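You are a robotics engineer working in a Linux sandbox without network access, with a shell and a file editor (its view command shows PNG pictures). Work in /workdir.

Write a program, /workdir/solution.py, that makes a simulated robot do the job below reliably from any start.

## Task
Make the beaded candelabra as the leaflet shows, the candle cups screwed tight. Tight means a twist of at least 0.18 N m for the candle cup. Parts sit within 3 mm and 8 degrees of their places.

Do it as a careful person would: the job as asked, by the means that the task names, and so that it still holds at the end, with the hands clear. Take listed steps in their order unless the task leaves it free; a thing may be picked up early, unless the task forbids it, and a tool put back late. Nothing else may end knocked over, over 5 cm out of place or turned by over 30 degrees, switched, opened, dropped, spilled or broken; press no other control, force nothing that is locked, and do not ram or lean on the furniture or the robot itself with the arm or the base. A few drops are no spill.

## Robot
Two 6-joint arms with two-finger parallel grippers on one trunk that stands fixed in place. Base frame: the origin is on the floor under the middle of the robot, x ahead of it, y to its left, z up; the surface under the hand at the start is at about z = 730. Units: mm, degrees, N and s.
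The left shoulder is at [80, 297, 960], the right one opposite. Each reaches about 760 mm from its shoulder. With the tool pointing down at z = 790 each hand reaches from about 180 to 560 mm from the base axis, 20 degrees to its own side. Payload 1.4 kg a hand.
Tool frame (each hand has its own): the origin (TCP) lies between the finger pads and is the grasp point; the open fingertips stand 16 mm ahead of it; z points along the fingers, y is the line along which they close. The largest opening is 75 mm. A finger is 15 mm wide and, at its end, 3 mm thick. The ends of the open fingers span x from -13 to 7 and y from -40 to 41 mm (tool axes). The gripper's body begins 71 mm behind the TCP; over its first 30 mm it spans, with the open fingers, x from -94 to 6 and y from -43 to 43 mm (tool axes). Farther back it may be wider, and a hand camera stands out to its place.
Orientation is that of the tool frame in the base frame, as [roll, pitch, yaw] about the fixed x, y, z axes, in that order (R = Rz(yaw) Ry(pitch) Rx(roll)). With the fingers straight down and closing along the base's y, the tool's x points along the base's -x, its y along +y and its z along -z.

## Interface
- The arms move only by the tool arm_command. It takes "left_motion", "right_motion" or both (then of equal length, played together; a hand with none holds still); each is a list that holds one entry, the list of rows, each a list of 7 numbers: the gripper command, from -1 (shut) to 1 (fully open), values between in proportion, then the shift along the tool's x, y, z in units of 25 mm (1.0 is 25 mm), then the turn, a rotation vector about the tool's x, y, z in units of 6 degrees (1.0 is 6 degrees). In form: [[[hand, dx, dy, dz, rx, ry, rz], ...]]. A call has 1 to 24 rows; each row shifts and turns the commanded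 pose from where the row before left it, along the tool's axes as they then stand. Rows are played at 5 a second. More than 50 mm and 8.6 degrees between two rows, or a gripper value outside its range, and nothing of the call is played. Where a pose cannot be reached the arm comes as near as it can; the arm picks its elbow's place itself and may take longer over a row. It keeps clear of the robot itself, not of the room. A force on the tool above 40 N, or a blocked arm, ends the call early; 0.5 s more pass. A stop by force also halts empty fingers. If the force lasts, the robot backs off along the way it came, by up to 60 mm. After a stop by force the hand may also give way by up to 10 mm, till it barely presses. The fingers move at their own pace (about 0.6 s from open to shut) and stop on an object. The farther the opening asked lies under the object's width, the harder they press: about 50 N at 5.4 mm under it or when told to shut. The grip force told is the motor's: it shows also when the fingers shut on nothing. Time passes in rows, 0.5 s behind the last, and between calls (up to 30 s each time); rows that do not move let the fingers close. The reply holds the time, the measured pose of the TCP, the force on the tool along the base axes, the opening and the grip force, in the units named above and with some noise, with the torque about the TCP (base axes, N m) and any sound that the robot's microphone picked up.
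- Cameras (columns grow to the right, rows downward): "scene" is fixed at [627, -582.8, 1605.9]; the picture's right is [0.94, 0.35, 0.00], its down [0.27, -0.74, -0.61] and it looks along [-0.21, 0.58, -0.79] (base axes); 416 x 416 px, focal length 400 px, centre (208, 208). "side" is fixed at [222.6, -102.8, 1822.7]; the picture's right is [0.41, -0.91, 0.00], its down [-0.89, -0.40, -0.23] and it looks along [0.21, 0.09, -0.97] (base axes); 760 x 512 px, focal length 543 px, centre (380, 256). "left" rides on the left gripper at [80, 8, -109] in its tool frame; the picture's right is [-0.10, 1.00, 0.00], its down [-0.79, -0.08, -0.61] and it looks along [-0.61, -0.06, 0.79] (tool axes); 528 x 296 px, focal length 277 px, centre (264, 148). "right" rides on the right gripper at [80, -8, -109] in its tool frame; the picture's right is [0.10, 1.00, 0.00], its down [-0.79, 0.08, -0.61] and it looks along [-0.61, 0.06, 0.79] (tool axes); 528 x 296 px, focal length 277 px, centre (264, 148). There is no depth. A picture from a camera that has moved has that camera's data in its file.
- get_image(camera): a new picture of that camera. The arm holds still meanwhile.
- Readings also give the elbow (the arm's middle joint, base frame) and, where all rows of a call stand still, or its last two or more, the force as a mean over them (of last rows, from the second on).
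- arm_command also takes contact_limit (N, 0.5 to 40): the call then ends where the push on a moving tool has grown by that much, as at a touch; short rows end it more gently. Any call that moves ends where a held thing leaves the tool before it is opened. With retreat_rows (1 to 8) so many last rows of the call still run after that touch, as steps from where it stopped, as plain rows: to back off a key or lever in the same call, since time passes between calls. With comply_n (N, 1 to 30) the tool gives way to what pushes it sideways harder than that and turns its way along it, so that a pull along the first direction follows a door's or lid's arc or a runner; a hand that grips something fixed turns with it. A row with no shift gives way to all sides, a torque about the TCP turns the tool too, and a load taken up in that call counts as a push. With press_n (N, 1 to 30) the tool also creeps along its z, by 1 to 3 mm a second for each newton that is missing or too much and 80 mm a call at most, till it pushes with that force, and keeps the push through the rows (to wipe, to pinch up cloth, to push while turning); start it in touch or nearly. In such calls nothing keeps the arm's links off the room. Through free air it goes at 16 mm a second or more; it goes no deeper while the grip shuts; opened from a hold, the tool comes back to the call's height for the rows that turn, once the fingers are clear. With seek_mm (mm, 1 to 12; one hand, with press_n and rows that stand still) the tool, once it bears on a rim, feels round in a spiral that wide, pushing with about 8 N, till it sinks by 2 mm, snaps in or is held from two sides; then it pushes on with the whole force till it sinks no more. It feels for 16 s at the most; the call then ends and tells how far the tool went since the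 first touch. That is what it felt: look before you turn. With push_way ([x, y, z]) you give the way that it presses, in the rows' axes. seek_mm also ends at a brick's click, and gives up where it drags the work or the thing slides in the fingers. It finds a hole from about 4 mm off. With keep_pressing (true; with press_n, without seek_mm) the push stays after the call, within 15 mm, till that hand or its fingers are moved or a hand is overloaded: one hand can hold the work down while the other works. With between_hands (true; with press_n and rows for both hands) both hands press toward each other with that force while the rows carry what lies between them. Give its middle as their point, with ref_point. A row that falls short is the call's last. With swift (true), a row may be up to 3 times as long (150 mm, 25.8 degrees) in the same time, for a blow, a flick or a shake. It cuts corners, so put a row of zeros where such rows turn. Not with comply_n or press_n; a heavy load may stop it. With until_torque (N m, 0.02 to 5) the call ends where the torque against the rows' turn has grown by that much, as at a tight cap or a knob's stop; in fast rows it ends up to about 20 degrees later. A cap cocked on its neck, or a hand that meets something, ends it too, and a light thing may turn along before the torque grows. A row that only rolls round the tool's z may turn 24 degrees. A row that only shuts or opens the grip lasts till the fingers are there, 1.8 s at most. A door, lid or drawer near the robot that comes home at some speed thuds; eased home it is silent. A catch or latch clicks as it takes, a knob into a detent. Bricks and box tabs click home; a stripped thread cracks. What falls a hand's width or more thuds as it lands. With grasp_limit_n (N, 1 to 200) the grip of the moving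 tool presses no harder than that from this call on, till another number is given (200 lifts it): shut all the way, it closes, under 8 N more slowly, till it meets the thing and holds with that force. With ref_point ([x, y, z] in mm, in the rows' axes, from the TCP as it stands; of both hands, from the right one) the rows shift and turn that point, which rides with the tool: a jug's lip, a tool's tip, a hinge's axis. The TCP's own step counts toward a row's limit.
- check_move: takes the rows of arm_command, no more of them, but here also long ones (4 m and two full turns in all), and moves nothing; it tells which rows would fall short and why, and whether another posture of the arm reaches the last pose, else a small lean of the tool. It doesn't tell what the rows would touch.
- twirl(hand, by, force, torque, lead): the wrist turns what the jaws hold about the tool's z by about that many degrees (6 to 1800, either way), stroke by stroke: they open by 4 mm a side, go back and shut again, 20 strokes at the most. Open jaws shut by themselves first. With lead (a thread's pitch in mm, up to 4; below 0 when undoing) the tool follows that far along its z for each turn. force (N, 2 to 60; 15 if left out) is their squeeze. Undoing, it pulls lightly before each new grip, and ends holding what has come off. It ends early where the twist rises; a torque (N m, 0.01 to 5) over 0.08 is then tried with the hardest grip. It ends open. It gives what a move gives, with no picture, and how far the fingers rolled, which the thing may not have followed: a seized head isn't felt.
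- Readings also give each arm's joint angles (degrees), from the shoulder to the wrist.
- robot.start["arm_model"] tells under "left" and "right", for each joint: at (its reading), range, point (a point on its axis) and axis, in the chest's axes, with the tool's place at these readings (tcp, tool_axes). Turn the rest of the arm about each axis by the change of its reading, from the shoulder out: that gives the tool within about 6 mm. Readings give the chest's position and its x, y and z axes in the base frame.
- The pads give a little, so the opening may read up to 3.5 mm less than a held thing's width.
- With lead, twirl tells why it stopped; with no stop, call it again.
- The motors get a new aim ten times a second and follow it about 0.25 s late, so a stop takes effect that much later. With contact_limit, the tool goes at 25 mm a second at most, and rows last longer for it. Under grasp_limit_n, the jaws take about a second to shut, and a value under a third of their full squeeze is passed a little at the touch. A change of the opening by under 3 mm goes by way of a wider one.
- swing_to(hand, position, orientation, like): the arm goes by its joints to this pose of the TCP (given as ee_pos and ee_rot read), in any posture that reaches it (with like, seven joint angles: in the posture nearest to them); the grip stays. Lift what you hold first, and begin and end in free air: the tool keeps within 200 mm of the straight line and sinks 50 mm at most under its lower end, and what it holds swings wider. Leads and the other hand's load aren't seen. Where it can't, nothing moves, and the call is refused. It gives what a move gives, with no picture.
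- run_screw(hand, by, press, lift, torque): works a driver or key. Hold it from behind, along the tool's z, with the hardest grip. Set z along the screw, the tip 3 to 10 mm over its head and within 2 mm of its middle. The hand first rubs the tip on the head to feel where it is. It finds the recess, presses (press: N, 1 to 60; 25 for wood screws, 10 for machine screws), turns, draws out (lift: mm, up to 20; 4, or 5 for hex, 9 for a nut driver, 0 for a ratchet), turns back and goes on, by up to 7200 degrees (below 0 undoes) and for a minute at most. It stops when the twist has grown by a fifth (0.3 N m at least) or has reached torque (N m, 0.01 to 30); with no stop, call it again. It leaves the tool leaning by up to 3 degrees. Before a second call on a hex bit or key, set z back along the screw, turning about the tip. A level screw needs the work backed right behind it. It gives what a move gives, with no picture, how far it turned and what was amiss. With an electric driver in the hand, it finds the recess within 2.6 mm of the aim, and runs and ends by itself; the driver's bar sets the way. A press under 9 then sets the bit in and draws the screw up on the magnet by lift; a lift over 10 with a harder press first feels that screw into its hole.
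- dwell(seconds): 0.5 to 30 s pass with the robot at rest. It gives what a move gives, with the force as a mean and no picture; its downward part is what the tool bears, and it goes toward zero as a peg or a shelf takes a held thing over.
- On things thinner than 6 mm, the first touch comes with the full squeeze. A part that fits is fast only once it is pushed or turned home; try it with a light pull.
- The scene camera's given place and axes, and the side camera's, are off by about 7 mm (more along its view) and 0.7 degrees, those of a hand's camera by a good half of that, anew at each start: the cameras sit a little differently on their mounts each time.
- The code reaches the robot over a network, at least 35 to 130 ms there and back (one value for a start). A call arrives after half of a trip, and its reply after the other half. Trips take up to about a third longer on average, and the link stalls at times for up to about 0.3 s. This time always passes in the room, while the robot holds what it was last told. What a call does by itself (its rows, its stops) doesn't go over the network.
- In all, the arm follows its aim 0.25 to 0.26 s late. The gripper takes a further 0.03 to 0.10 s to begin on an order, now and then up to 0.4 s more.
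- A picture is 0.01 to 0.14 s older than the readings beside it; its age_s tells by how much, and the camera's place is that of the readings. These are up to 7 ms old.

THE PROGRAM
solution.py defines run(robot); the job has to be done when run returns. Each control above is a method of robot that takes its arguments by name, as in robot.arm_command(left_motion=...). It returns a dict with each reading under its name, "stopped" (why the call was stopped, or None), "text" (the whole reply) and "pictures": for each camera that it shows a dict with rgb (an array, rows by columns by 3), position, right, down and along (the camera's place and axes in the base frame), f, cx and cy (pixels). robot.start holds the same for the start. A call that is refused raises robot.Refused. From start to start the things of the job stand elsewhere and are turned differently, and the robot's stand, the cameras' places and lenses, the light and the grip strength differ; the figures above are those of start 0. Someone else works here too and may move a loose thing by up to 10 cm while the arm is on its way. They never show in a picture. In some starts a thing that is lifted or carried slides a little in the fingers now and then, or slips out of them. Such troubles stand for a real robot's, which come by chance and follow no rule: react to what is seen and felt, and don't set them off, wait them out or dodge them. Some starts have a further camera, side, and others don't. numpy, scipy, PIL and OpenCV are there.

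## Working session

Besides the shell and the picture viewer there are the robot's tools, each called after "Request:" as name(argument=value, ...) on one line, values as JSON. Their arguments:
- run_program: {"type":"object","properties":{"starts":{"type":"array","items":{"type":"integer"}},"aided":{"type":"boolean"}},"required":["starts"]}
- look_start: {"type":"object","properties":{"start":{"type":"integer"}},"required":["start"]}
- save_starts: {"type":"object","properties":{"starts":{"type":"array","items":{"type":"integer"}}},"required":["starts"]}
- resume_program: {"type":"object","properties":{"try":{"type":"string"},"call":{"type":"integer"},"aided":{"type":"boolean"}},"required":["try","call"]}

Start 0 reads:
time: 0.0
left_ee_pos: [297.1, 260.7, 961.8]
left_ee_rot: [-179.9, 0.1, 180.0]
left_wrist_force: [-0.2, 0.4, -0.2]
left_moment: [0.01, 0.01, 0.0]
left_width: 75.0
left_grip_force: 0.0
left_joint angles: [8.0, 2.7, 0.0, 105.9, 71.3, 89.9, 7.9]
left_elbow: [91.8, 296.0, 1224.1]
right_ee_pos: [295.0, -407.0, 963.2]
right_ee_rot: [-179.4, 0.1, 179.7]
right_wrist_force: [-0.3, -0.2, -0.2]
right_moment: [0.0, -0.02, 0.04]
right_width: 75.0
right_grip_force: 0.1
right_joint angles: [-20.8, 5.7, 0.0, 102.4, 71.6, 90.5, -20.5]
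right_elbow: [103.0, -315.9, 1223.0]
chest position: [0.2, -0.1, 959.8]
chest axes: [[1.0, 0.0004, 0.0], [-0.0004, 1.0, 0.0], [0.0, 0.0, 1.0]]
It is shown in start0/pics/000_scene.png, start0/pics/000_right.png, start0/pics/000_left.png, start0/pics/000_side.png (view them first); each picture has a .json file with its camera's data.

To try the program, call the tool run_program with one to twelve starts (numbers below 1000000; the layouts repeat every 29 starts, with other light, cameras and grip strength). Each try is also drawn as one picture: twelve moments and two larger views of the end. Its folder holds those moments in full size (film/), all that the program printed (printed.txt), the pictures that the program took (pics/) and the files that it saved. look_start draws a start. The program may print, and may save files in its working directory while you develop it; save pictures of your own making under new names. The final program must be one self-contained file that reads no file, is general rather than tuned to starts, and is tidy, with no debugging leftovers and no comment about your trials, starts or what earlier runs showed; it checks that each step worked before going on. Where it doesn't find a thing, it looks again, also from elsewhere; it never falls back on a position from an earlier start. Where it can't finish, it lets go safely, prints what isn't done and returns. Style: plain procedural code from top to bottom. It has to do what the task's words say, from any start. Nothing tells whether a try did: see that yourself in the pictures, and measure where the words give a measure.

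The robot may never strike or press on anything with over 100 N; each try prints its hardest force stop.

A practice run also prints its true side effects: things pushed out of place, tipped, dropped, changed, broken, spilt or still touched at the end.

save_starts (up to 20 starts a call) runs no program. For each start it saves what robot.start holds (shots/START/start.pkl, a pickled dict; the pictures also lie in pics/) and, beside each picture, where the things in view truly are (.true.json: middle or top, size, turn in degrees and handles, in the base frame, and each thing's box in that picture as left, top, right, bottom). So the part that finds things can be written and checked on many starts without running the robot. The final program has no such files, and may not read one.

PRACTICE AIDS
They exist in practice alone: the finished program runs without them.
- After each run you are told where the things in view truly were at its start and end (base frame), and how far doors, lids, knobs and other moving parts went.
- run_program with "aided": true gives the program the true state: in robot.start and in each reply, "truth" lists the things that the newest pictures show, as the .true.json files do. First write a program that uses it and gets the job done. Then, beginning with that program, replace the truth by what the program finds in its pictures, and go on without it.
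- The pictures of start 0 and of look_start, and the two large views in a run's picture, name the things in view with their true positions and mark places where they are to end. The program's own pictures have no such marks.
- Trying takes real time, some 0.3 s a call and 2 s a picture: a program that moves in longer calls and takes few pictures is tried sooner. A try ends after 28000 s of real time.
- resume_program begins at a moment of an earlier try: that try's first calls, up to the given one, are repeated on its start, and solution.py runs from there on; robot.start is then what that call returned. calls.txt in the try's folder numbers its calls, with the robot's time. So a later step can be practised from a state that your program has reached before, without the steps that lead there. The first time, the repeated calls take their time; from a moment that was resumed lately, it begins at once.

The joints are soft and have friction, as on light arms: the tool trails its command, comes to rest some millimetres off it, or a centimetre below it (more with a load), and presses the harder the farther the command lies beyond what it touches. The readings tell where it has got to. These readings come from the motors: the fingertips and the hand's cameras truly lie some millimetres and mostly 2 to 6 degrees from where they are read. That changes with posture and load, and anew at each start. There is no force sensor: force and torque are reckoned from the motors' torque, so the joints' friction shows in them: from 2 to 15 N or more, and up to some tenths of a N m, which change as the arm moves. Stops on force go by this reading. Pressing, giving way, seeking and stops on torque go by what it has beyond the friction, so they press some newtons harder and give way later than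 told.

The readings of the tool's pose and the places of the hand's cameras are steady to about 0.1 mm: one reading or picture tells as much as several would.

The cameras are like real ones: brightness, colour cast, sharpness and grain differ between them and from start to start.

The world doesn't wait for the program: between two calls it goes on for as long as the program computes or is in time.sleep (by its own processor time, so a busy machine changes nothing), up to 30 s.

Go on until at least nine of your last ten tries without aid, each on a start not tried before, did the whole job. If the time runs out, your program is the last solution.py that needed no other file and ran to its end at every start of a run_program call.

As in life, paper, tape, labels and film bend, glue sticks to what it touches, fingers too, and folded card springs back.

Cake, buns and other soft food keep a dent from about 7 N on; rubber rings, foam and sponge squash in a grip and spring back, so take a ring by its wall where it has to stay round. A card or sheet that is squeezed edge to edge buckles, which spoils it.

```bash
cd /workdir; ls -laR . | head -50; for f in start0/pics/*.json; do echo $f; cat $f; echo; done; nproc; free -g; python3 -V; pip list 2>/dev/null
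```

```text
.:
total 16
drwxr-xr-x  4 agent agent 4096 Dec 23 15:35 .
drwxr-xr-x 22 root  root  4096 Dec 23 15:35 ..
drwxr-xr-x  2 agent agent 4096 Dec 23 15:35 pics
drwxr-xr-x  3 agent agent 4096 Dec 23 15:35 start0

./pics:
total 8
drwxr-xr-x 2 agent agent 4096 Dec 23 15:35 .
drwxr-xr-x 4 agent agent 4096 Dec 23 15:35 ..

./start0:
total 12
drwxr-xr-x 3 agent agent 4096 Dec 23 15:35 .
drwxr-xr-x 4 agent agent 4096 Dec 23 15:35 ..
drwxr-xr-x 2 agent agent 4096 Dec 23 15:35 pics

./start0/pics:
total 1400
drwxr-xr-x 2 agent agent   4096 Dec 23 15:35 .
drwxr-xr-x 3 agent agent   4096 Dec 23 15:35 ..
-rw-r--r-- 1 agent agent    194 Jan  1  1970 000_left.json
-rw-r--r-- 1 agent agent 239878 Jan  1  1970 000_left.png
-rw-r--r-- 1 agent agent    198 Jan  1  1970 000_right.json
-rw-r--r-- 1 agent agent 263410 Jan  1  1970 000_right.png
-rw-r--r-- 1 agent agent    195 Jan  1  1970 000_scene.json
-rw-r--r-- 1 agent agent 305223 Jan  1  1970 000_scene.png
-rw-r--r-- 1 agent agent    194 Jan  1  1970 000_side.json
-rw-r--r-- 1 agent agent 592649 Jan  1  1970 000_side.png
start0/pics/000_left.json
{"position": [217.8, 268.4, 1071.1], "right": [0.0998, 0.995, -0.0024], "down": [0.786, -0.0772, 0.6133], "along": [0.61, -0.0631, -0.7899], "f": 277.0, "cx": 264.0, "cy": 148.0, "age_s": 0.043}
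start0/pics/000_right.json
{"position": [213.4, -413.4, 1073.0], "right": [-0.0912, 0.9958, -0.0111], "down": [0.7867, 0.0789, 0.6123], "along": [0.6106, 0.0472, -0.7906], "f": 277.0, "cx": 264.0, "cy": 148.0, "age_s": 0.046}
start0/pics/000_scene.json
{"position": [627.0, -582.8, 1605.9], "right": [0.938, 0.3467, 0.0], "down": [0.2738, -0.7409, -0.6132], "along": [-0.2126, 0.5752, -0.7899], "f": 399.9, "cx": 208.0, "cy": 208.0, "age_s": 0.097}
start0/pics/000_side.json
{"position": [222.6, -102.8, 1822.7], "right": [0.4099, -0.9121, 0.0], "down": [-0.8878, -0.399, -0.2292], "along": [0.2091, 0.094, -0.9734], "f": 543.3, "cx": 380.0, "cy": 256.0, "age_s": 0.06}
2
               total        used        free      shared  buff/cache   available
Mem:               3           0           3           0           0           3
Swap:              0           0           0
Python 3.13.15
```

View /workdir/start0/pics/000_scene.png

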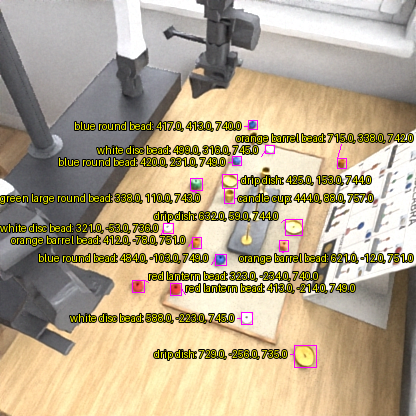

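View /workdir/start0/pics/000_right.png

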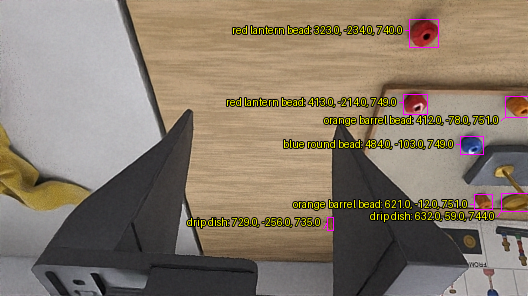

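View /workdir/start0/pics/000_left.png

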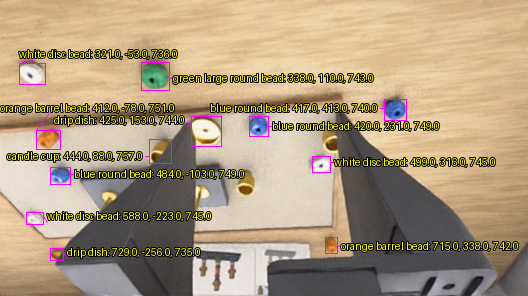

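View /workdir/start0/pics/000_side.png

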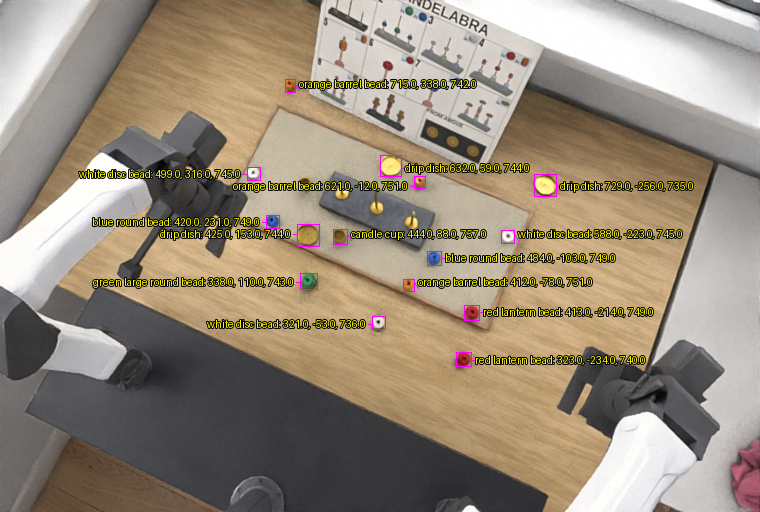

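Request:
save_starts(starts=[0,1,2,3,4,5,6,7,8,9,10,11,12,13,14,15,16,17,18,19])

```text
shots/0: start.pkl, pics/000_scene.true.json, pics/000_right.true.json, pics/000_left.true.json, pics/000_side.true.json
shots/1: start.pkl, pics/000_scene.true.json, pics/000_right.true.json, pics/000_left.true.json, pics/000_side.true.json
shots/2: start.pkl, pics/000_scene.true.json, pics/000_right.true.json, pics/000_left.true.json, pics/000_side.true.json
shots/3: start.pkl, pics/000_scene.true.json, pics/000_right.true.json, pics/000_left.true.json, pics/000_side.true.json
shots/4: start.pkl, pics/000_scene.true.json, pics/000_right.true.json, pics/000_left.true.json, pics/000_side.true.json
shots/5: start.pkl, pics/000_scene.true.json, pics/000_right.true.json, pics/000_left.true.json, pics/000_side.true.json
shots/6: start.pkl, pics/000_scene.true.json, pics/000_right.true.json, pics/000_left.true.json, pics/000_side.true.json
shots/7: start.pkl, pics/000_scene.true.json, pics/000_right.true.json, pics/000_left.true.json, pics/000_side.true.json
shots/8: start.pkl, pics/000_scene.true.json, pics/000_right.true.json, pics/000_left.true.json, pics/000_side.true.json
shots/9: start.pkl, pics/000_scene.true.json, pics/000_right.true.json, pics/000_left.true.json, pics/000_side.true.json
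shots/10: start.pkl, pics/000_scene.true.json, pics/000_right.true.json, pics/000_left.true.json, pics/000_side.true.json
shots/11: start.pkl, pics/000_scene.true.json, pics/000_right.true.json, pics/000_left.true.json, pics/000_side.true.json
shots/12: start.pkl, pics/000_scene.true.json, pics/000_right.true.json, pics/000_left.true.json, pics/000_side.true.json
shots/13: start.pkl, pics/000_scene.true.json, pics/000_right.true.json, pics/000_left.true.json, pics/000_side.true.json
shots/14: start.pkl, pics/000_scene.true.json, pics/000_right.true.json, pics/000_left.true.json, pics/000_side.true.json
shots/15: start.pkl, pics/000_scene.true.json, pics/000_right.true.json, pics/000_left.true.json, pics/000_side.true.json
shots/16: start.pkl, pics/000_scene.true.json, pics/000_right.true.json, pics/000_left.true.json, pics/000_side.true.json
shots/17: start.pkl, pics/000_scene.true.json, pics/000_right.true.json, pics/000_left.true.json, pics/000_side.true.json
shots/18: start.pkl, pics/000_scene.true.json, pics/000_right.true.json, pics/000_left.true.json, pics/000_side.true.json
shots/19: start.pkl, pics/000_scene.true.json, pics/000_right.true.json, pics/000_left.true.json, pics/000_side.true.json
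```

```bash
cd /workdir; ls -R shots | head -40; python3 -c "import numpy,scipy,cv2,PIL;print(numpy.__version__,scipy.__version__,cv2.__version__,PIL.__version__)"; python3 -c "import torch" ; python3 -c "import sklearn"; python3 -c "import matplotlib"; which gcc g++ cc clang
```

```text
shots:
0
1
10
11
12
13
14
15
16
17
18
19
2
3
4
5
6
7
8
9

shots/0:
pics
start.pkl

shots/0/pics:
000_left.json
000_left.png
000_left.true.json
000_right.json
000_right.png
000_right.true.json
000_scene.json
000_scene.png
000_scene.true.json
000_side.json
000_side.png
000_side.true.json

2.3.5 1.16.1 4.12.0 12.3.0Traceback (most recent call last):
  File "<string>", line 1, in <module>
    import torch
ModuleNotFoundError: No module named 'torch'
Traceback (most recent call last):
  File "<string>", line 1, in <module>
    import sklearn
ModuleNotFoundError: No module named 'sklearn'
Traceback (most recent call last):
  File "<string>", line 1, in <module>
    import matplotlib
ModuleNotFoundError: No module named 'matplotlib'
which: no gcc in (/usr/local/sbin:/usr/local/bin:/usr/sbin:/usr/bin:/sbin:/bin)
which: no g++ in (/usr/local/sbin:/usr/local/bin:/usr/sbin:/usr/bin:/sbin:/bin)
which: no cc in (/usr/local/sbin:/usr/local/bin:/usr/sbin:/usr/bin:/sbin:/bin)
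which: no clang in (/usr/local/sbin:/usr/local/bin:/usr/sbin:/usr/bin:/sbin:/bin)
```

```bash
cd /workdir; python3 -c "
import pickle,pprint
s=pickle.load(open('shots/0/start.pkl','rb'))
for k,v in s.items():
    if k=='pictures':
        for c,p in v.items(): print(c,{a:(b.shape if a=='rgb' else b) for a,b in p.items()})
    else: print(k, v)
"; cat shots/0/pics/000_side.true.json
```

```text
stopped None
text time: 0.0
left_ee_pos: [297.1, 260.7, 961.8]
left_ee_rot: [-179.9, 0.1, 180.0]
left_wrist_force: [-0.2, 0.4, -0.2]
left_moment: [0.01, 0.01, 0.0]
left_width: 75.0
left_grip_force: 0.0
left_joint angles: [8.0, 2.7, 0.0, 105.9, 71.3, 89.9, 7.9]
left_elbow: [91.8, 296.0, 1224.1]
right_ee_pos: [295.0, -407.0, 963.2]
right_ee_rot: [-179.4, 0.1, 179.7]
right_wrist_force: [-0.3, -0.2, -0.2]
right_moment: [0.0, -0.02, 0.04]
right_width: 75.0
right_grip_force: 0.1
right_joint angles: [-20.8, 5.7, 0.0, 102.4, 71.6, 90.5, -20.5]
right_elbow: [103.0, -315.9, 1223.0]
chest position: [0.2, -0.1, 959.8]
chest axes: [[1.0, 0.0004, 0.0], [-0.0004, 1.0, 0.0], [0.0, 0.0, 1.0]]
time 0.0
left_ee_pos [297.1, 260.7, 961.8]
left_ee_rot [-179.9, 0.1, 180.0]
left_wrist_force [-0.2, 0.4, -0.2]
left_moment [0.01, 0.01, 0.0]
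left_width 75.0
left_grip_force 0.0
left_joint angles [8.0, 2.7, 0.0, 105.9, 71.3, 89.9, 7.9]
left_elbow [91.8, 296.0, 1224.1]
right_ee_pos [295.0, -407.0, 963.2]
right_ee_rot [-179.4, 0.1, 179.7]
right_wrist_force [-0.3, -0.2, -0.2]
right_moment [0.0, -0.02, 0.04]
right_width 75.0
right_grip_force 0.1
right_joint angles [-20.8, 5.7, 0.0, 102.4, 71.6, 90.5, -20.5]
right_elbow [103.0, -315.9, 1223.0]
chest position [0.2, -0.1, 959.8]
chest axes [[1.0, 0.0004, 0.0], [-0.0004, 1.0, 0.0], [0.0, 0.0, 1.0]]
scene {'position': array([ 627. , -582.8, 1605.9]), 'right': array([0.938 , 0.3467, 0.    ]), 'down': array([ 0.2738, -0.7409, -0.6132]), 'along': array([-0.2126,  0.5752, -0.7899]), 'f': 399.9, 'cx': 208.0, 'cy': 208.0, 'age_s': 0.097, 'rgb': (416, 416, 3)}
right {'position': array([ 213.4, -413.4, 1073. ]), 'right': array([-0.0912,  0.9958, -0.0111]), 'down': array([0.7867, 0.0789, 0.6123]), 'along': array([ 0.6106,  0.0472, -0.7906]), 'f': 277.0, 'cx': 264.0, 'cy': 148.0, 'age_s': 0.046, 'rgb': (296, 528, 3)}
left {'position': array([ 217.8,  268.4, 1071.1]), 'right': array([ 0.0998,  0.995 , -0.0024]), 'down': array([ 0.786 , -0.0772,  0.6133]), 'along': array([ 0.61  , -0.0631, -0.7899]), 'f': 277.0, 'cx': 264.0, 'cy': 148.0, 'age_s': 0.043, 'rgb': (296, 528, 3)}
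side {'position': array([ 222.6, -102.8, 1822.7]), 'right': array([ 0.4099, -0.9121,  0.    ]), 'down': array([-0.8878, -0.399 , -0.2292]), 'along': array([ 0.2091,  0.094 , -0.9734]), 'f': 543.3, 'cx': 380.0, 'cy': 256.0, 'age_s': 0.06, 'rgb': (512, 760, 3)}
arm_model {'left': {'at': [7.99, 2.67, 0.0, 105.95, 71.3, 89.92, 7.92], 'range': [[-148.0, 173.0], [-88.0, 118.0], [0.0, 0.0], [2.0, 175.0], [-88.0, 88.0], [2.0, 178.0], [-118.0, 118.0]], 'point': [[60.0, 300.0, -40.9], [79.8, 297.2, 0.0], [79.8, 297.2, 0.0], [92.0, 295.5, 263.7], [340.9, 260.6, 242.3], [380.1, 255.1, 168.4], [341.0, 260.5, 133.0]], 'axis': [[0.0, 0.0, -1.0], [0.139, 0.9903, 0.0], [0.0, 0.0, 0.0], [0.139, 0.9903, 0.0], [0.139, 0.9903, 0.0], [0.9903, -0.139, 0.0014], [-0.0012, 0.0017, 1.0]], 'slides': [False, False, False, False, False, False, False], 'tcp': [297.2, 260.3, 2.0], 'tool_axes': [[-1.0, 0.0011, -0.0012], [0.0011, 1.0, -0.0017], [0.0012, -0.0017, -1.0]]}, 'right': {'at': [-20.75, 5.67, 0.0, 102.44, 71.62, 90.51, -20.47], 'range': [[-148.0, 173.0], [-88.0, 118.0], [0.0, 0.0], [2.0, 175.0], [-88.0, 88.0], [2.0, 178.0], [-118.0, 118.0]], 'point': [[60.0, -300.0, -40.9], [78.7, -307.1, 0.0], [78.7, -307.1, 0.0], [103.1, -316.3, 262.7], [338.3, -405.4, 243.6], [375.6, -419.6, 169.7], [338.7, -405.9, 134.3]], 'axis': [[0.0, 0.0, 1.0], [0.3543, 0.9351, 0.0], [0.0, 0.0, 0.0], [0.3543, 0.9351, 0.0], [0.3543, 0.9351, 0.0], [-0.9351, 0.3543, -0.0047], [0.0012, -0.0101, -0.9999]], 'slides': [False, False, False, False, False, False, False], 'tcp': [294.8, -407.0, 3.2], 'tool_axes': [[-1.0, 0.0049, -0.0013], [0.0049, 0.9999, -0.01], [0.0012, -0.0101, -0.9999]]}}
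{"time_s": 0.0, "things": [{"name": "blue round bead", "centre": [417.0, 413.0, 740.0], "size": [28.0, 26.0, 21.0], "yaw": 80.0, "tilt": 0, "foot_top_z": [730.0, 751.0]}, {"name": "white disc bead", "centre": [588.0, -223.0, 745.0], "size": [26.0, 24.0, 12.0], "yaw": 21.0, "tilt": 0, "foot_top_z": [739.0, 751.0], "box": [501, 230, 514, 243]}, {"name": "orange barrel bead", "centre": [621.0, -12.0, 751.0], "size": [22.0, 20.0, 24.0], "yaw": -116.0, "tilt": 0, "foot_top_z": [739.0, 763.0], "box": [414, 176, 425, 188]}, {"name": "drip dish", "centre": [425.0, 153.0, 744.0], "size": [45.0, 45.0, 10.0], "yaw": -60.0, "tilt": 0, "foot_top_z": [739.0, 749.0], "box": [297, 224, 319, 246]}, {"name": "green large round bead", "centre": [338.0, 110.0, 743.0], "size": [34.0, 32.0, 26.0], "yaw": -71.0, "tilt": 0, "foot_top_z": [730.0, 756.0], "box": [300, 273, 317, 289]}, {"name": "white disc bead", "centre": [499.0, 316.0, 745.0], "size": [26.0, 24.0, 12.0], "yaw": -90.0, "tilt": 0, "foot_top_z": [739.0, 751.0], "box": [247, 167, 260, 180]}, {"name": "red lantern bead", "centre": [323.0, -234.0, 740.0], "size": [28.0, 26.0, 20.0], "yaw": 121.0, "tilt": 0, "foot_top_z": [730.0, 750.0], "box": [456, 352, 471, 366]}, {"name": "orange barrel bead", "centre": [715.0, 338.0, 742.0], "size": [22.0, 20.0, 24.0], "yaw": -127.0, "tilt": 0, "foot_top_z": [730.0, 754.0], "box": [285, 79, 295, 92]}, {"name": "red lantern bead", "centre": [413.0, -214.0, 749.0], "size": [28.0, 26.0, 20.0], "yaw": -125.0, "tilt": 3, "foot_top_z": [738.0, 760.0], "box": [464, 305, 479, 320]}, {"name": "blue round bead", "centre": [420.0, 231.0, 749.0], "size": [28.0, 26.0, 21.0], "yaw": 114.0, "tilt": 0, "foot_top_z": [739.0, 760.0], "box": [266, 215, 279, 228]}, {"name": "drip dish", "centre": [632.0, 59.0, 744.0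], "size": [45.0, 45.0, 10.0], "yaw": -5.0, "tilt": 0, "foot_top_z": [739.0, 749.0], "box": [380, 155, 401, 176]}, {"name": "blue round bead", "centre": [484.0, -103.0, 749.0], "size": [28.0, 26.0, 21.0], "yaw": 2.0, "tilt": 0, "foot_top_z": [739.0, 760.0], "box": [427, 251, 441, 265]}, {"name": "white disc bead", "centre": [321.0, -53.0, 736.0], "size": [26.0, 24.0, 12.0], "yaw": 45.0, "tilt": 0, "foot_top_z": [730.0, 742.0], "box": [372, 316, 385, 329]}, {"name": "orange barrel bead", "centre": [412.0, -78.0, 751.0], "size": [22.0, 20.0, 24.0], "yaw": 0.0, "tilt": 2, "foot_top_z": [739.0, 764.0], "box": [403, 279, 414, 291]}, {"name": "drip dish", "centre": [729.0, -256.0, 735.0], "size": [45.0, 45.0, 10.0], "yaw": -63.0, "tilt": 0, "foot_top_z": [730.0, 740.0], "box": [534, 174, 556, 196]}, {"name": "candle cup", "centre": [444.0, 88.0, 757.0], "size": [28.0, 27.0, 36.0], "yaw": -157.0, "tilt": 0, "foot_top_z": [739.0, 775.0], "box": [333, 229, 347, 244]}]}
```

```bash
cd /workdir; python3 -c "
import cv2
im=cv2.imread('shots/0/pics/000_side.png')
cv2.imwrite('pics/a.png',cv2.resize(im[0:400,230:600],None,fx=3.5,fy=3.5,interpolation=cv2.INTER_CUBIC))
"
```

```text
(no output)
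```

View /workdir/pics/a.png

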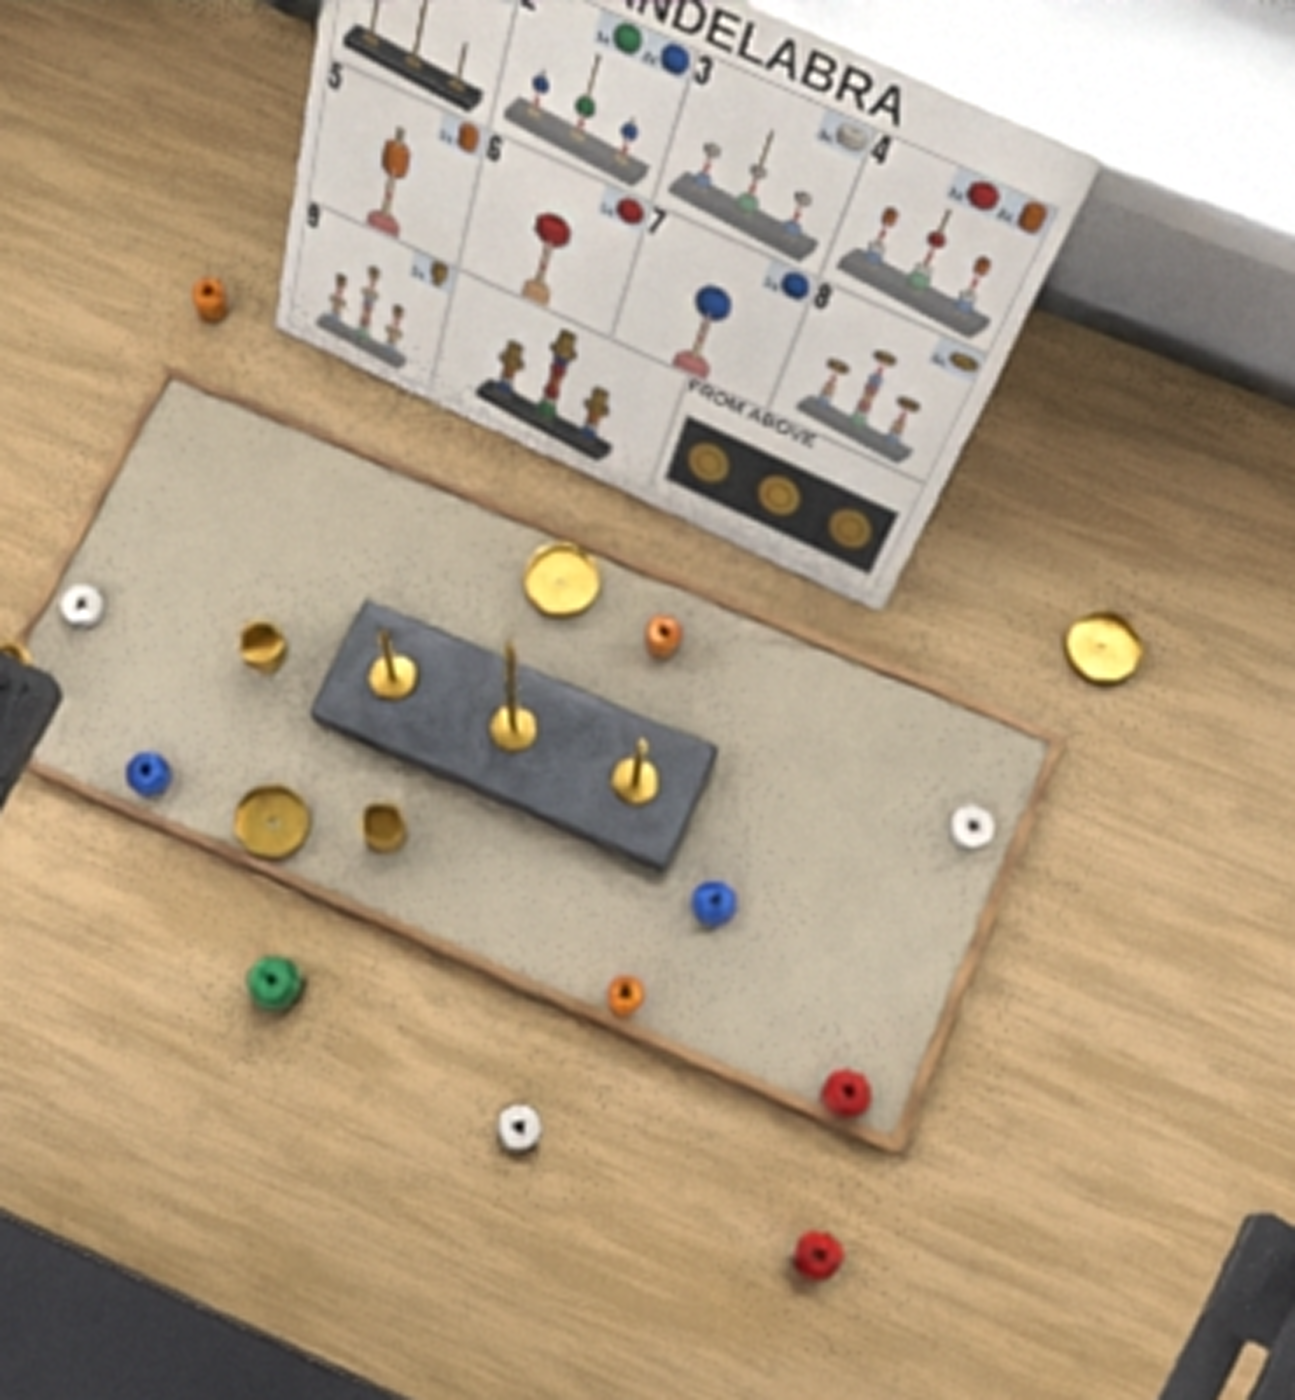

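```bash
cd /workdir; python3 -c "
import cv2,numpy as np
ims=[cv2.imread(f'shots/{i}/pics/000_scene.png') for i in range(12)]
cv2.imwrite('pics/a.png',np.vstack([np.hstack(ims[i*4:i*4+4]) for i in range(3)]))
ims=[cv2.imread(f'shots/{i}/pics/000_side.png') for i in range(1,7)]
cv2.imwrite('pics/b.png',np.vstack([np.hstack(ims[i*2:i*2+2]) for i in range(3)]))
"
python3 -c "
import json,collections,pickle
for i in range(20):
    s=pickle.load(open(f'shots/{i}/start.pkl','rb'))
    t={}
    for c in ['scene','side','left','right']:
        for x in json.load(open(f'shots/{i}/pics/000_{c}.true.json'))['things']:
            t[(x['name'],tuple(x['centre']))]=x
    print(i,s['left_ee_pos'],s['right_ee_pos'],s['chest position'],dict(collections.Counter(k[0] for k in t)))
"
```

```text
0 [297.1, 260.7, 961.8] [295.0, -407.0, 963.2] [0.2, -0.1, 959.8] {'blue round bead': 3, 'white disc bead': 3, 'orange barrel bead': 3, 'drip dish': 3, 'green large round bead': 1, 'red lantern bead': 2, 'candle cup': 1}
1 [304.4, 138.7, 1013.5] [351.0, -181.2, 961.9] [-0.1, -0.2, 960.1] {'blue round bead': 3, 'white disc bead': 3, 'orange barrel bead': 3, 'drip dish': 3, 'green large round bead': 1, 'red lantern bead': 2, 'candle cup': 1}
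2 [274.1, 441.2, 960.2] [354.2, -174.1, 962.2] [0.1, 0.1, 960.0] {'blue round bead': 3, 'white disc bead': 3, 'orange barrel bead': 3, 'drip dish': 3, 'green large round bead': 1, 'red lantern bead': 2, 'candle cup': 1}
3 [310.3, 123.1, 962.2] [268.0, -456.3, 961.8] [-0.1, -0.0, 960.1] {'blue round bead': 3, 'white disc bead': 3, 'orange barrel bead': 3, 'drip dish': 3, 'green large round bead': 1, 'red lantern bead': 2, 'candle cup': 1}
4 [268.9, 51.3, 962.3] [283.0, -176.8, 996.6] [-0.1, 0.0, 960.0] {'blue round bead': 3, 'white disc bead': 3, 'orange barrel bead': 3, 'drip dish': 3, 'green large round bead': 1, 'red lantern bead': 2, 'candle cup': 1}
5 [353.1, 176.3, 962.1] [260.7, -457.9, 1003.2] [-0.2, -0.1, 959.8] {'blue round bead': 3, 'white disc bead': 3, 'orange barrel bead': 3, 'drip dish': 3, 'green large round bead': 1, 'red lantern bead': 2, 'candle cup': 1}
6 [259.0, 464.0, 962.6] [258.5, -90.3, 1014.5] [-0.1, -0.0, 960.0] {'blue round bead': 3, 'white disc bead': 3, 'orange barrel bead': 3, 'drip dish': 3, 'green large round bead': 1, 'red lantern bead': 2, 'candle cup': 1}
7 [293.9, 406.0, 959.0] [297.8, -258.4, 1001.9] [-0.1, 0.1, 960.0] {'blue round bead': 3, 'white disc bead': 3, 'orange barrel bead': 3, 'drip dish': 3, 'green large round bead': 1, 'red lantern bead': 2, 'candle cup': 1}
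8 [316.5, 105.5, 985.7] [287.0, -171.2, 1028.5] [0.0, 0.2, 960.0] {'blue round bead': 3, 'white disc bead': 3, 'orange barrel bead': 3, 'drip dish': 3, 'green large round bead': 1, 'red lantern bead': 2, 'candle cup': 1}
9 [291.6, 163.5, 1007.8] [311.2, -125.2, 984.1] [-0.1, 0.0, 959.9] {'blue round bead': 3, 'white disc bead': 3, 'orange barrel bead': 3, 'drip dish': 3, 'green large round bead': 1, 'red lantern bead': 2, 'candle cup': 1}
10 [310.1, 123.3, 962.3] [304.2, -137.7, 962.3] [-0.0, 0.0, 960.0] {'blue round bead': 3, 'white disc bead': 3, 'orange barrel bead': 3, 'drip dish': 3, 'green large round bead': 1, 'red lantern bead': 2, 'candle cup': 1}
11 [301.4, 142.5, 962.2] [309.1, -125.7, 1007.0] [-0.1, 0.1, 960.1] {'blue round bead': 3, 'white disc bead': 3, 'orange barrel bead': 3, 'drip dish': 3, 'green large round bead': 1, 'red lantern bead': 2, 'candle cup': 1}
12 [335.0, 210.5, 962.2] [287.8, -423.1, 1012.9] [0.1, -0.1, 960.0] {'blue round bead': 3, 'white disc bead': 3, 'orange barrel bead': 3, 'drip dish': 3, 'green large round bead': 1, 'red lantern bead': 2, 'candle cup': 1}
13 [274.5, 190.6, 1028.6] [268.0, -55.9, 987.3] [-0.3, -0.1, 960.1] {'blue round bead': 3, 'white disc bead': 3, 'orange barrel bead': 3, 'drip dish': 3, 'green large round bead': 1, 'red lantern bead': 2, 'candle cup': 1}
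14 [264.7, 454.0, 998.9] [254.4, -468.1, 961.3] [0.0, 0.1, 960.0] {'blue round bead': 3, 'white disc bead': 3, 'orange barrel bead': 3, 'drip dish': 3, 'green large round bead': 1, 'red lantern bead': 2, 'candle cup': 1}
15 [350.0, 251.8, 962.0] [282.9, -431.0, 1002.7] [-0.1, -0.1, 960.1] {'blue round bead': 3, 'white disc bead': 3, 'orange barrel bead': 3, 'drip dish': 3, 'green large round bead': 1, 'red lantern bead': 2, 'candle cup': 1}
16 [230.0, 495.9, 962.6] [284.7, -423.9, 989.1] [-0.1, 0.2, 960.0] {'blue round bead': 3, 'white disc bead': 3, 'orange barrel bead': 3, 'drip dish': 3, 'green large round bead': 1, 'red lantern bead': 2, 'candle cup': 1}
17 [311.4, 119.9, 1001.1] [305.0, -135.9, 962.2] [-0.0, -0.0, 959.8] {'blue round bead': 3, 'white disc bead': 3, 'orange barrel bead': 3, 'drip dish': 3, 'green large round bead': 1, 'red lantern bead': 2, 'candle cup': 1}
18 [348.2, 186.7, 962.3] [283.5, -434.4, 961.9] [0.1, 0.3, 960.0] {'blue round bead': 3, 'white disc bead': 3, 'orange barrel bead': 3, 'drip dish': 3, 'green large round bead': 1, 'red lantern bead': 2, 'candle cup': 1}
19 [327.9, 219.7, 994.4] [294.4, -406.9, 960.2] [-0.1, -0.1, 960.0] {'blue round bead': 3, 'white disc bead': 3, 'orange barrel bead': 3, 'drip dish': 3, 'green large round bead': 1, 'red lantern bead': 2, 'candle cup': 1}
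```

View /workdir/pics/a.png

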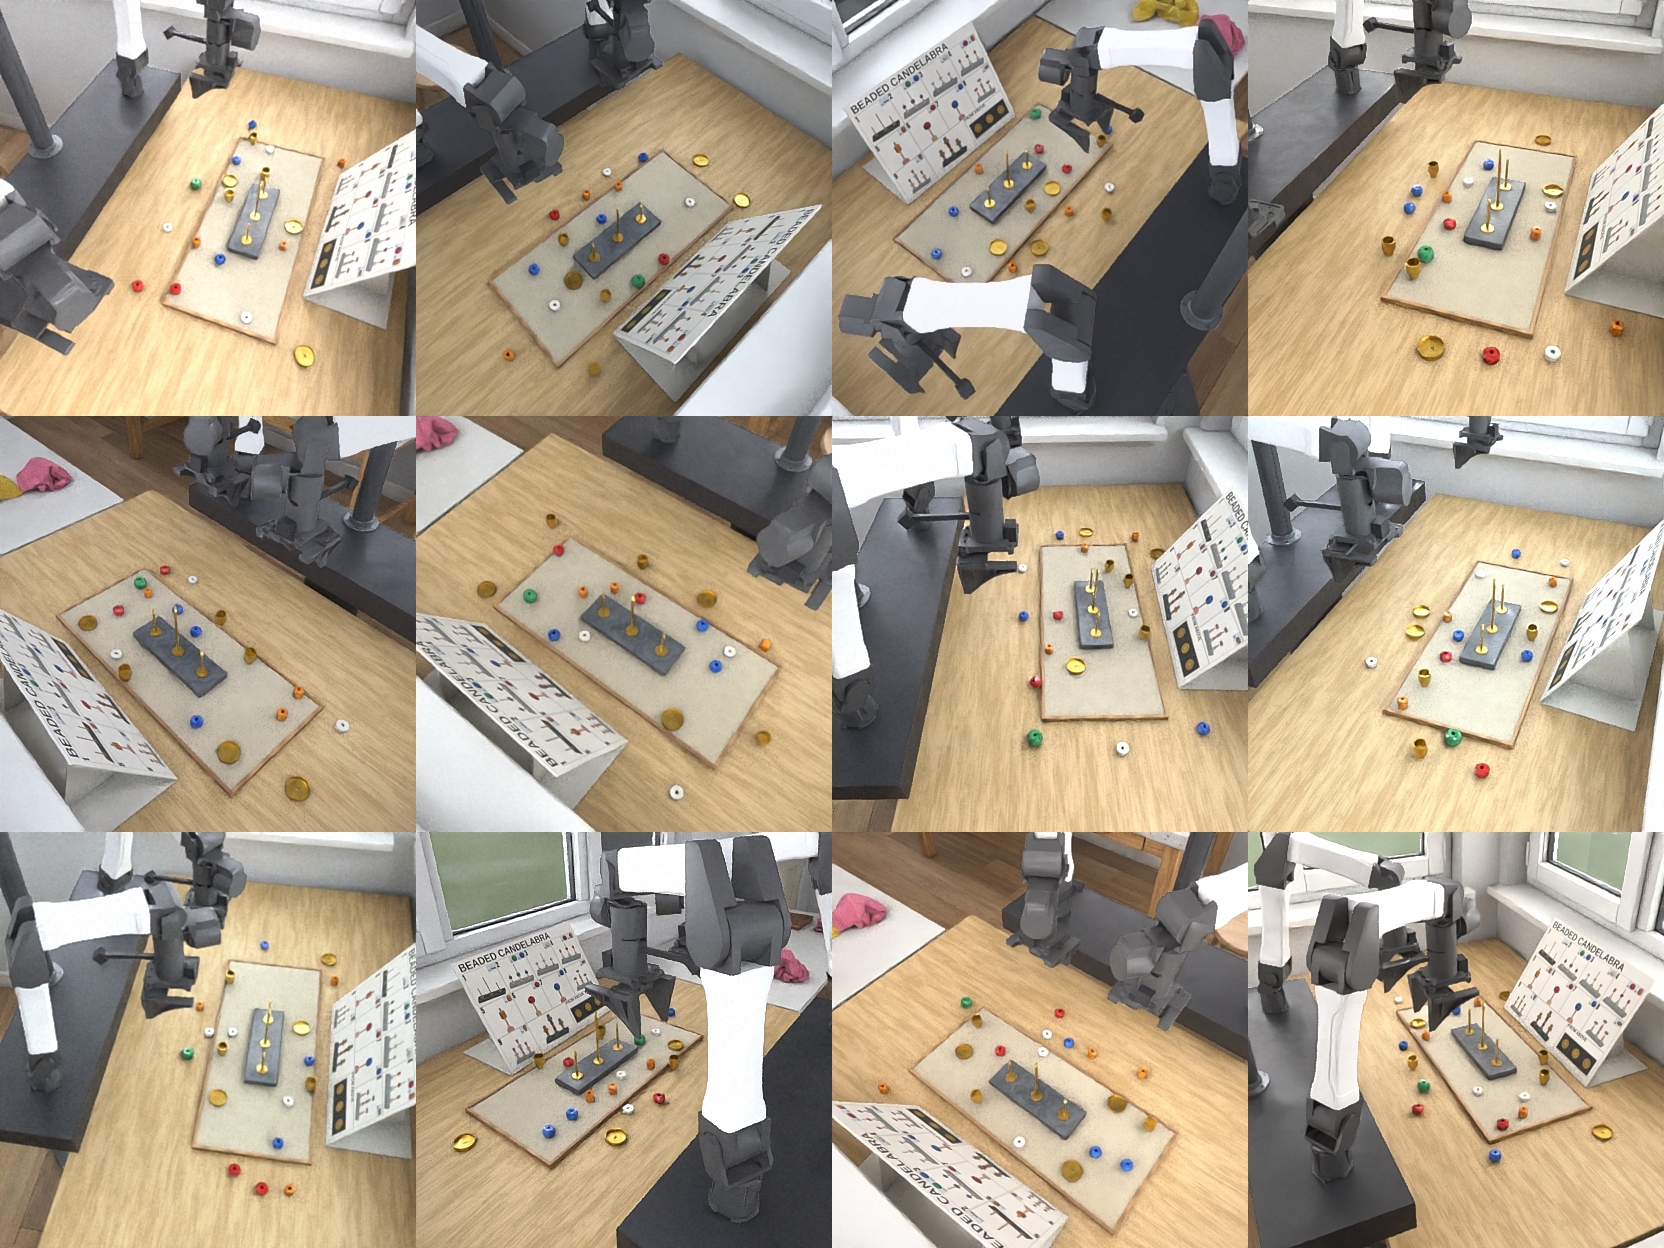

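View /workdir/pics/b.png

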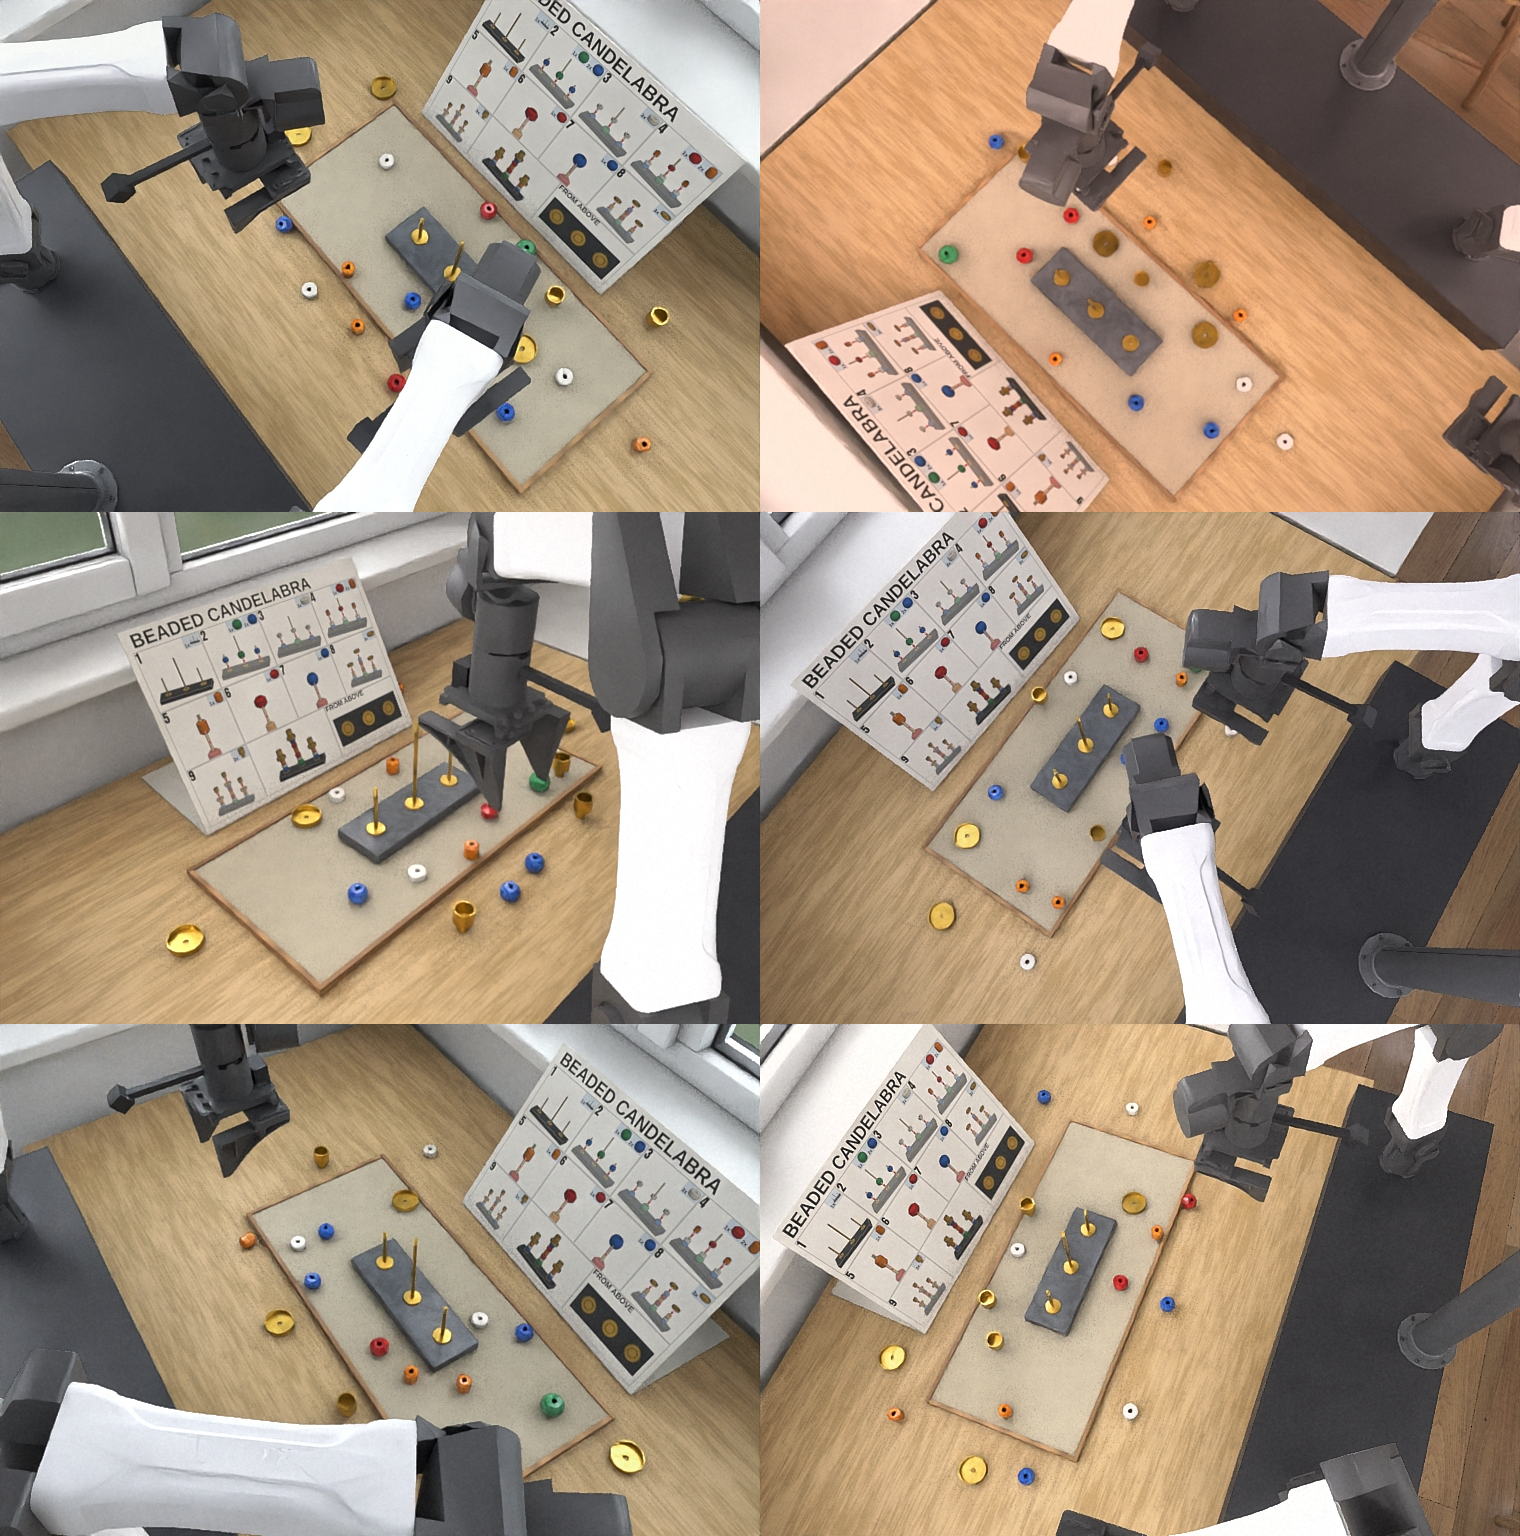

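Request:
save_starts(starts=[20,21,22,23,24,25,26,27,28,29,30,31,32,33,34,35,36,37,38,39])

```text
shots/20: start.pkl, pics/000_scene.true.json, pics/000_right.true.json, pics/000_left.true.json, pics/000_side.true.json
shots/21: start.pkl, pics/000_scene.true.json, pics/000_right.true.json, pics/000_left.true.json, pics/000_side.true.json
shots/22: start.pkl, pics/000_scene.true.json, pics/000_right.true.json, pics/000_left.true.json, pics/000_side.true.json
shots/23: start.pkl, pics/000_scene.true.json, pics/000_right.true.json, pics/000_left.true.json, pics/000_side.true.json
shots/24: start.pkl, pics/000_scene.true.json, pics/000_right.true.json, pics/000_left.true.json, pics/000_side.true.json
shots/25: start.pkl, pics/000_scene.true.json, pics/000_right.true.json, pics/000_left.true.json, pics/000_side.true.json
shots/26: start.pkl, pics/000_scene.true.json, pics/000_right.true.json, pics/000_left.true.json, pics/000_side.true.json
shots/27: start.pkl, pics/000_scene.true.json, pics/000_right.true.json, pics/000_left.true.json, pics/000_side.true.json
shots/28: start.pkl, pics/000_scene.true.json, pics/000_right.true.json, pics/000_left.true.json, pics/000_side.true.json
shots/29: start.pkl, pics/000_scene.true.json, pics/000_right.true.json, pics/000_left.true.json, pics/000_side.true.json
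shots/30: start.pkl, pics/000_scene.true.json, pics/000_right.true.json, pics/000_left.true.json, pics/000_side.true.json
shots/31: start.pkl, pics/000_scene.true.json, pics/000_right.true.json, pics/000_left.true.json, pics/000_side.true.json
shots/32: start.pkl, pics/000_scene.true.json, pics/000_right.true.json, pics/000_left.true.json, pics/000_side.true.json
shots/33: start.pkl, pics/000_scene.true.json, pics/000_right.true.json, pics/000_left.true.json, pics/000_side.true.json
shots/34: start.pkl, pics/000_scene.true.json, pics/000_right.true.json, pics/000_left.true.json, pics/000_side.true.json
shots/35: start.pkl, pics/000_scene.true.json, pics/000_right.true.json, pics/000_left.true.json, pics/000_side.true.json
shots/36: start.pkl, pics/000_scene.true.json, pics/000_right.true.json, pics/000_left.true.json, pics/000_side.true.json
shots/37: start.pkl, pics/000_scene.true.json, pics/000_right.true.json, pics/000_left.true.json, pics/000_side.true.json
shots/38: start.pkl, pics/000_scene.true.json, pics/000_right.true.json, pics/000_left.true.json, pics/000_side.true.json
shots/39: start.pkl, pics/000_scene.true.json, pics/000_right.true.json, pics/000_left.true.json, pics/000_side.true.json
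```

Request:
look_start(start=3)

```text
time: 0.0
left_ee_pos: [310.3, 123.1, 962.2]
left_ee_rot: [-179.7, 0.1, 179.9]
left_wrist_force: [0.0, -0.2, 0.0]
left_moment: [-0.01, 0.0, -0.01]
left_width: 75.1
left_grip_force: 0.0
left_joint angles: [30.9, 15.5, 0.0, 90.9, 73.3, 89.8, 30.8]
left_elbow: [137.9, 253.1, 1214.0]
right_ee_pos: [268.0, -456.3, 961.8]
right_ee_rot: [-179.5, 0.0, 179.8]
right_wrist_force: [0.8, 0.1, -0.9]
right_moment: [0.02, -0.03, -0.02]
right_width: 75.1
right_grip_force: 0.0
right_joint angles: [-31.6, 5.2, 0.0, 103.3, 71.2, 90.4, -31.4]
right_elbow: [96.9, -322.9, 1223.1]
chest position: [-0.1, -0.0, 960.1]
chest axes: [[1.0, 0.0, 0.0], [0.0, 1.0, 0.0], [0.0, 0.0, 1.0]]
pictures: runs/003_start3/pics/000_scene.png, runs/003_start3/pics/000_right.png, runs/003_start3/pics/000_left.png, runs/003_start3/pics/000_side.png
```

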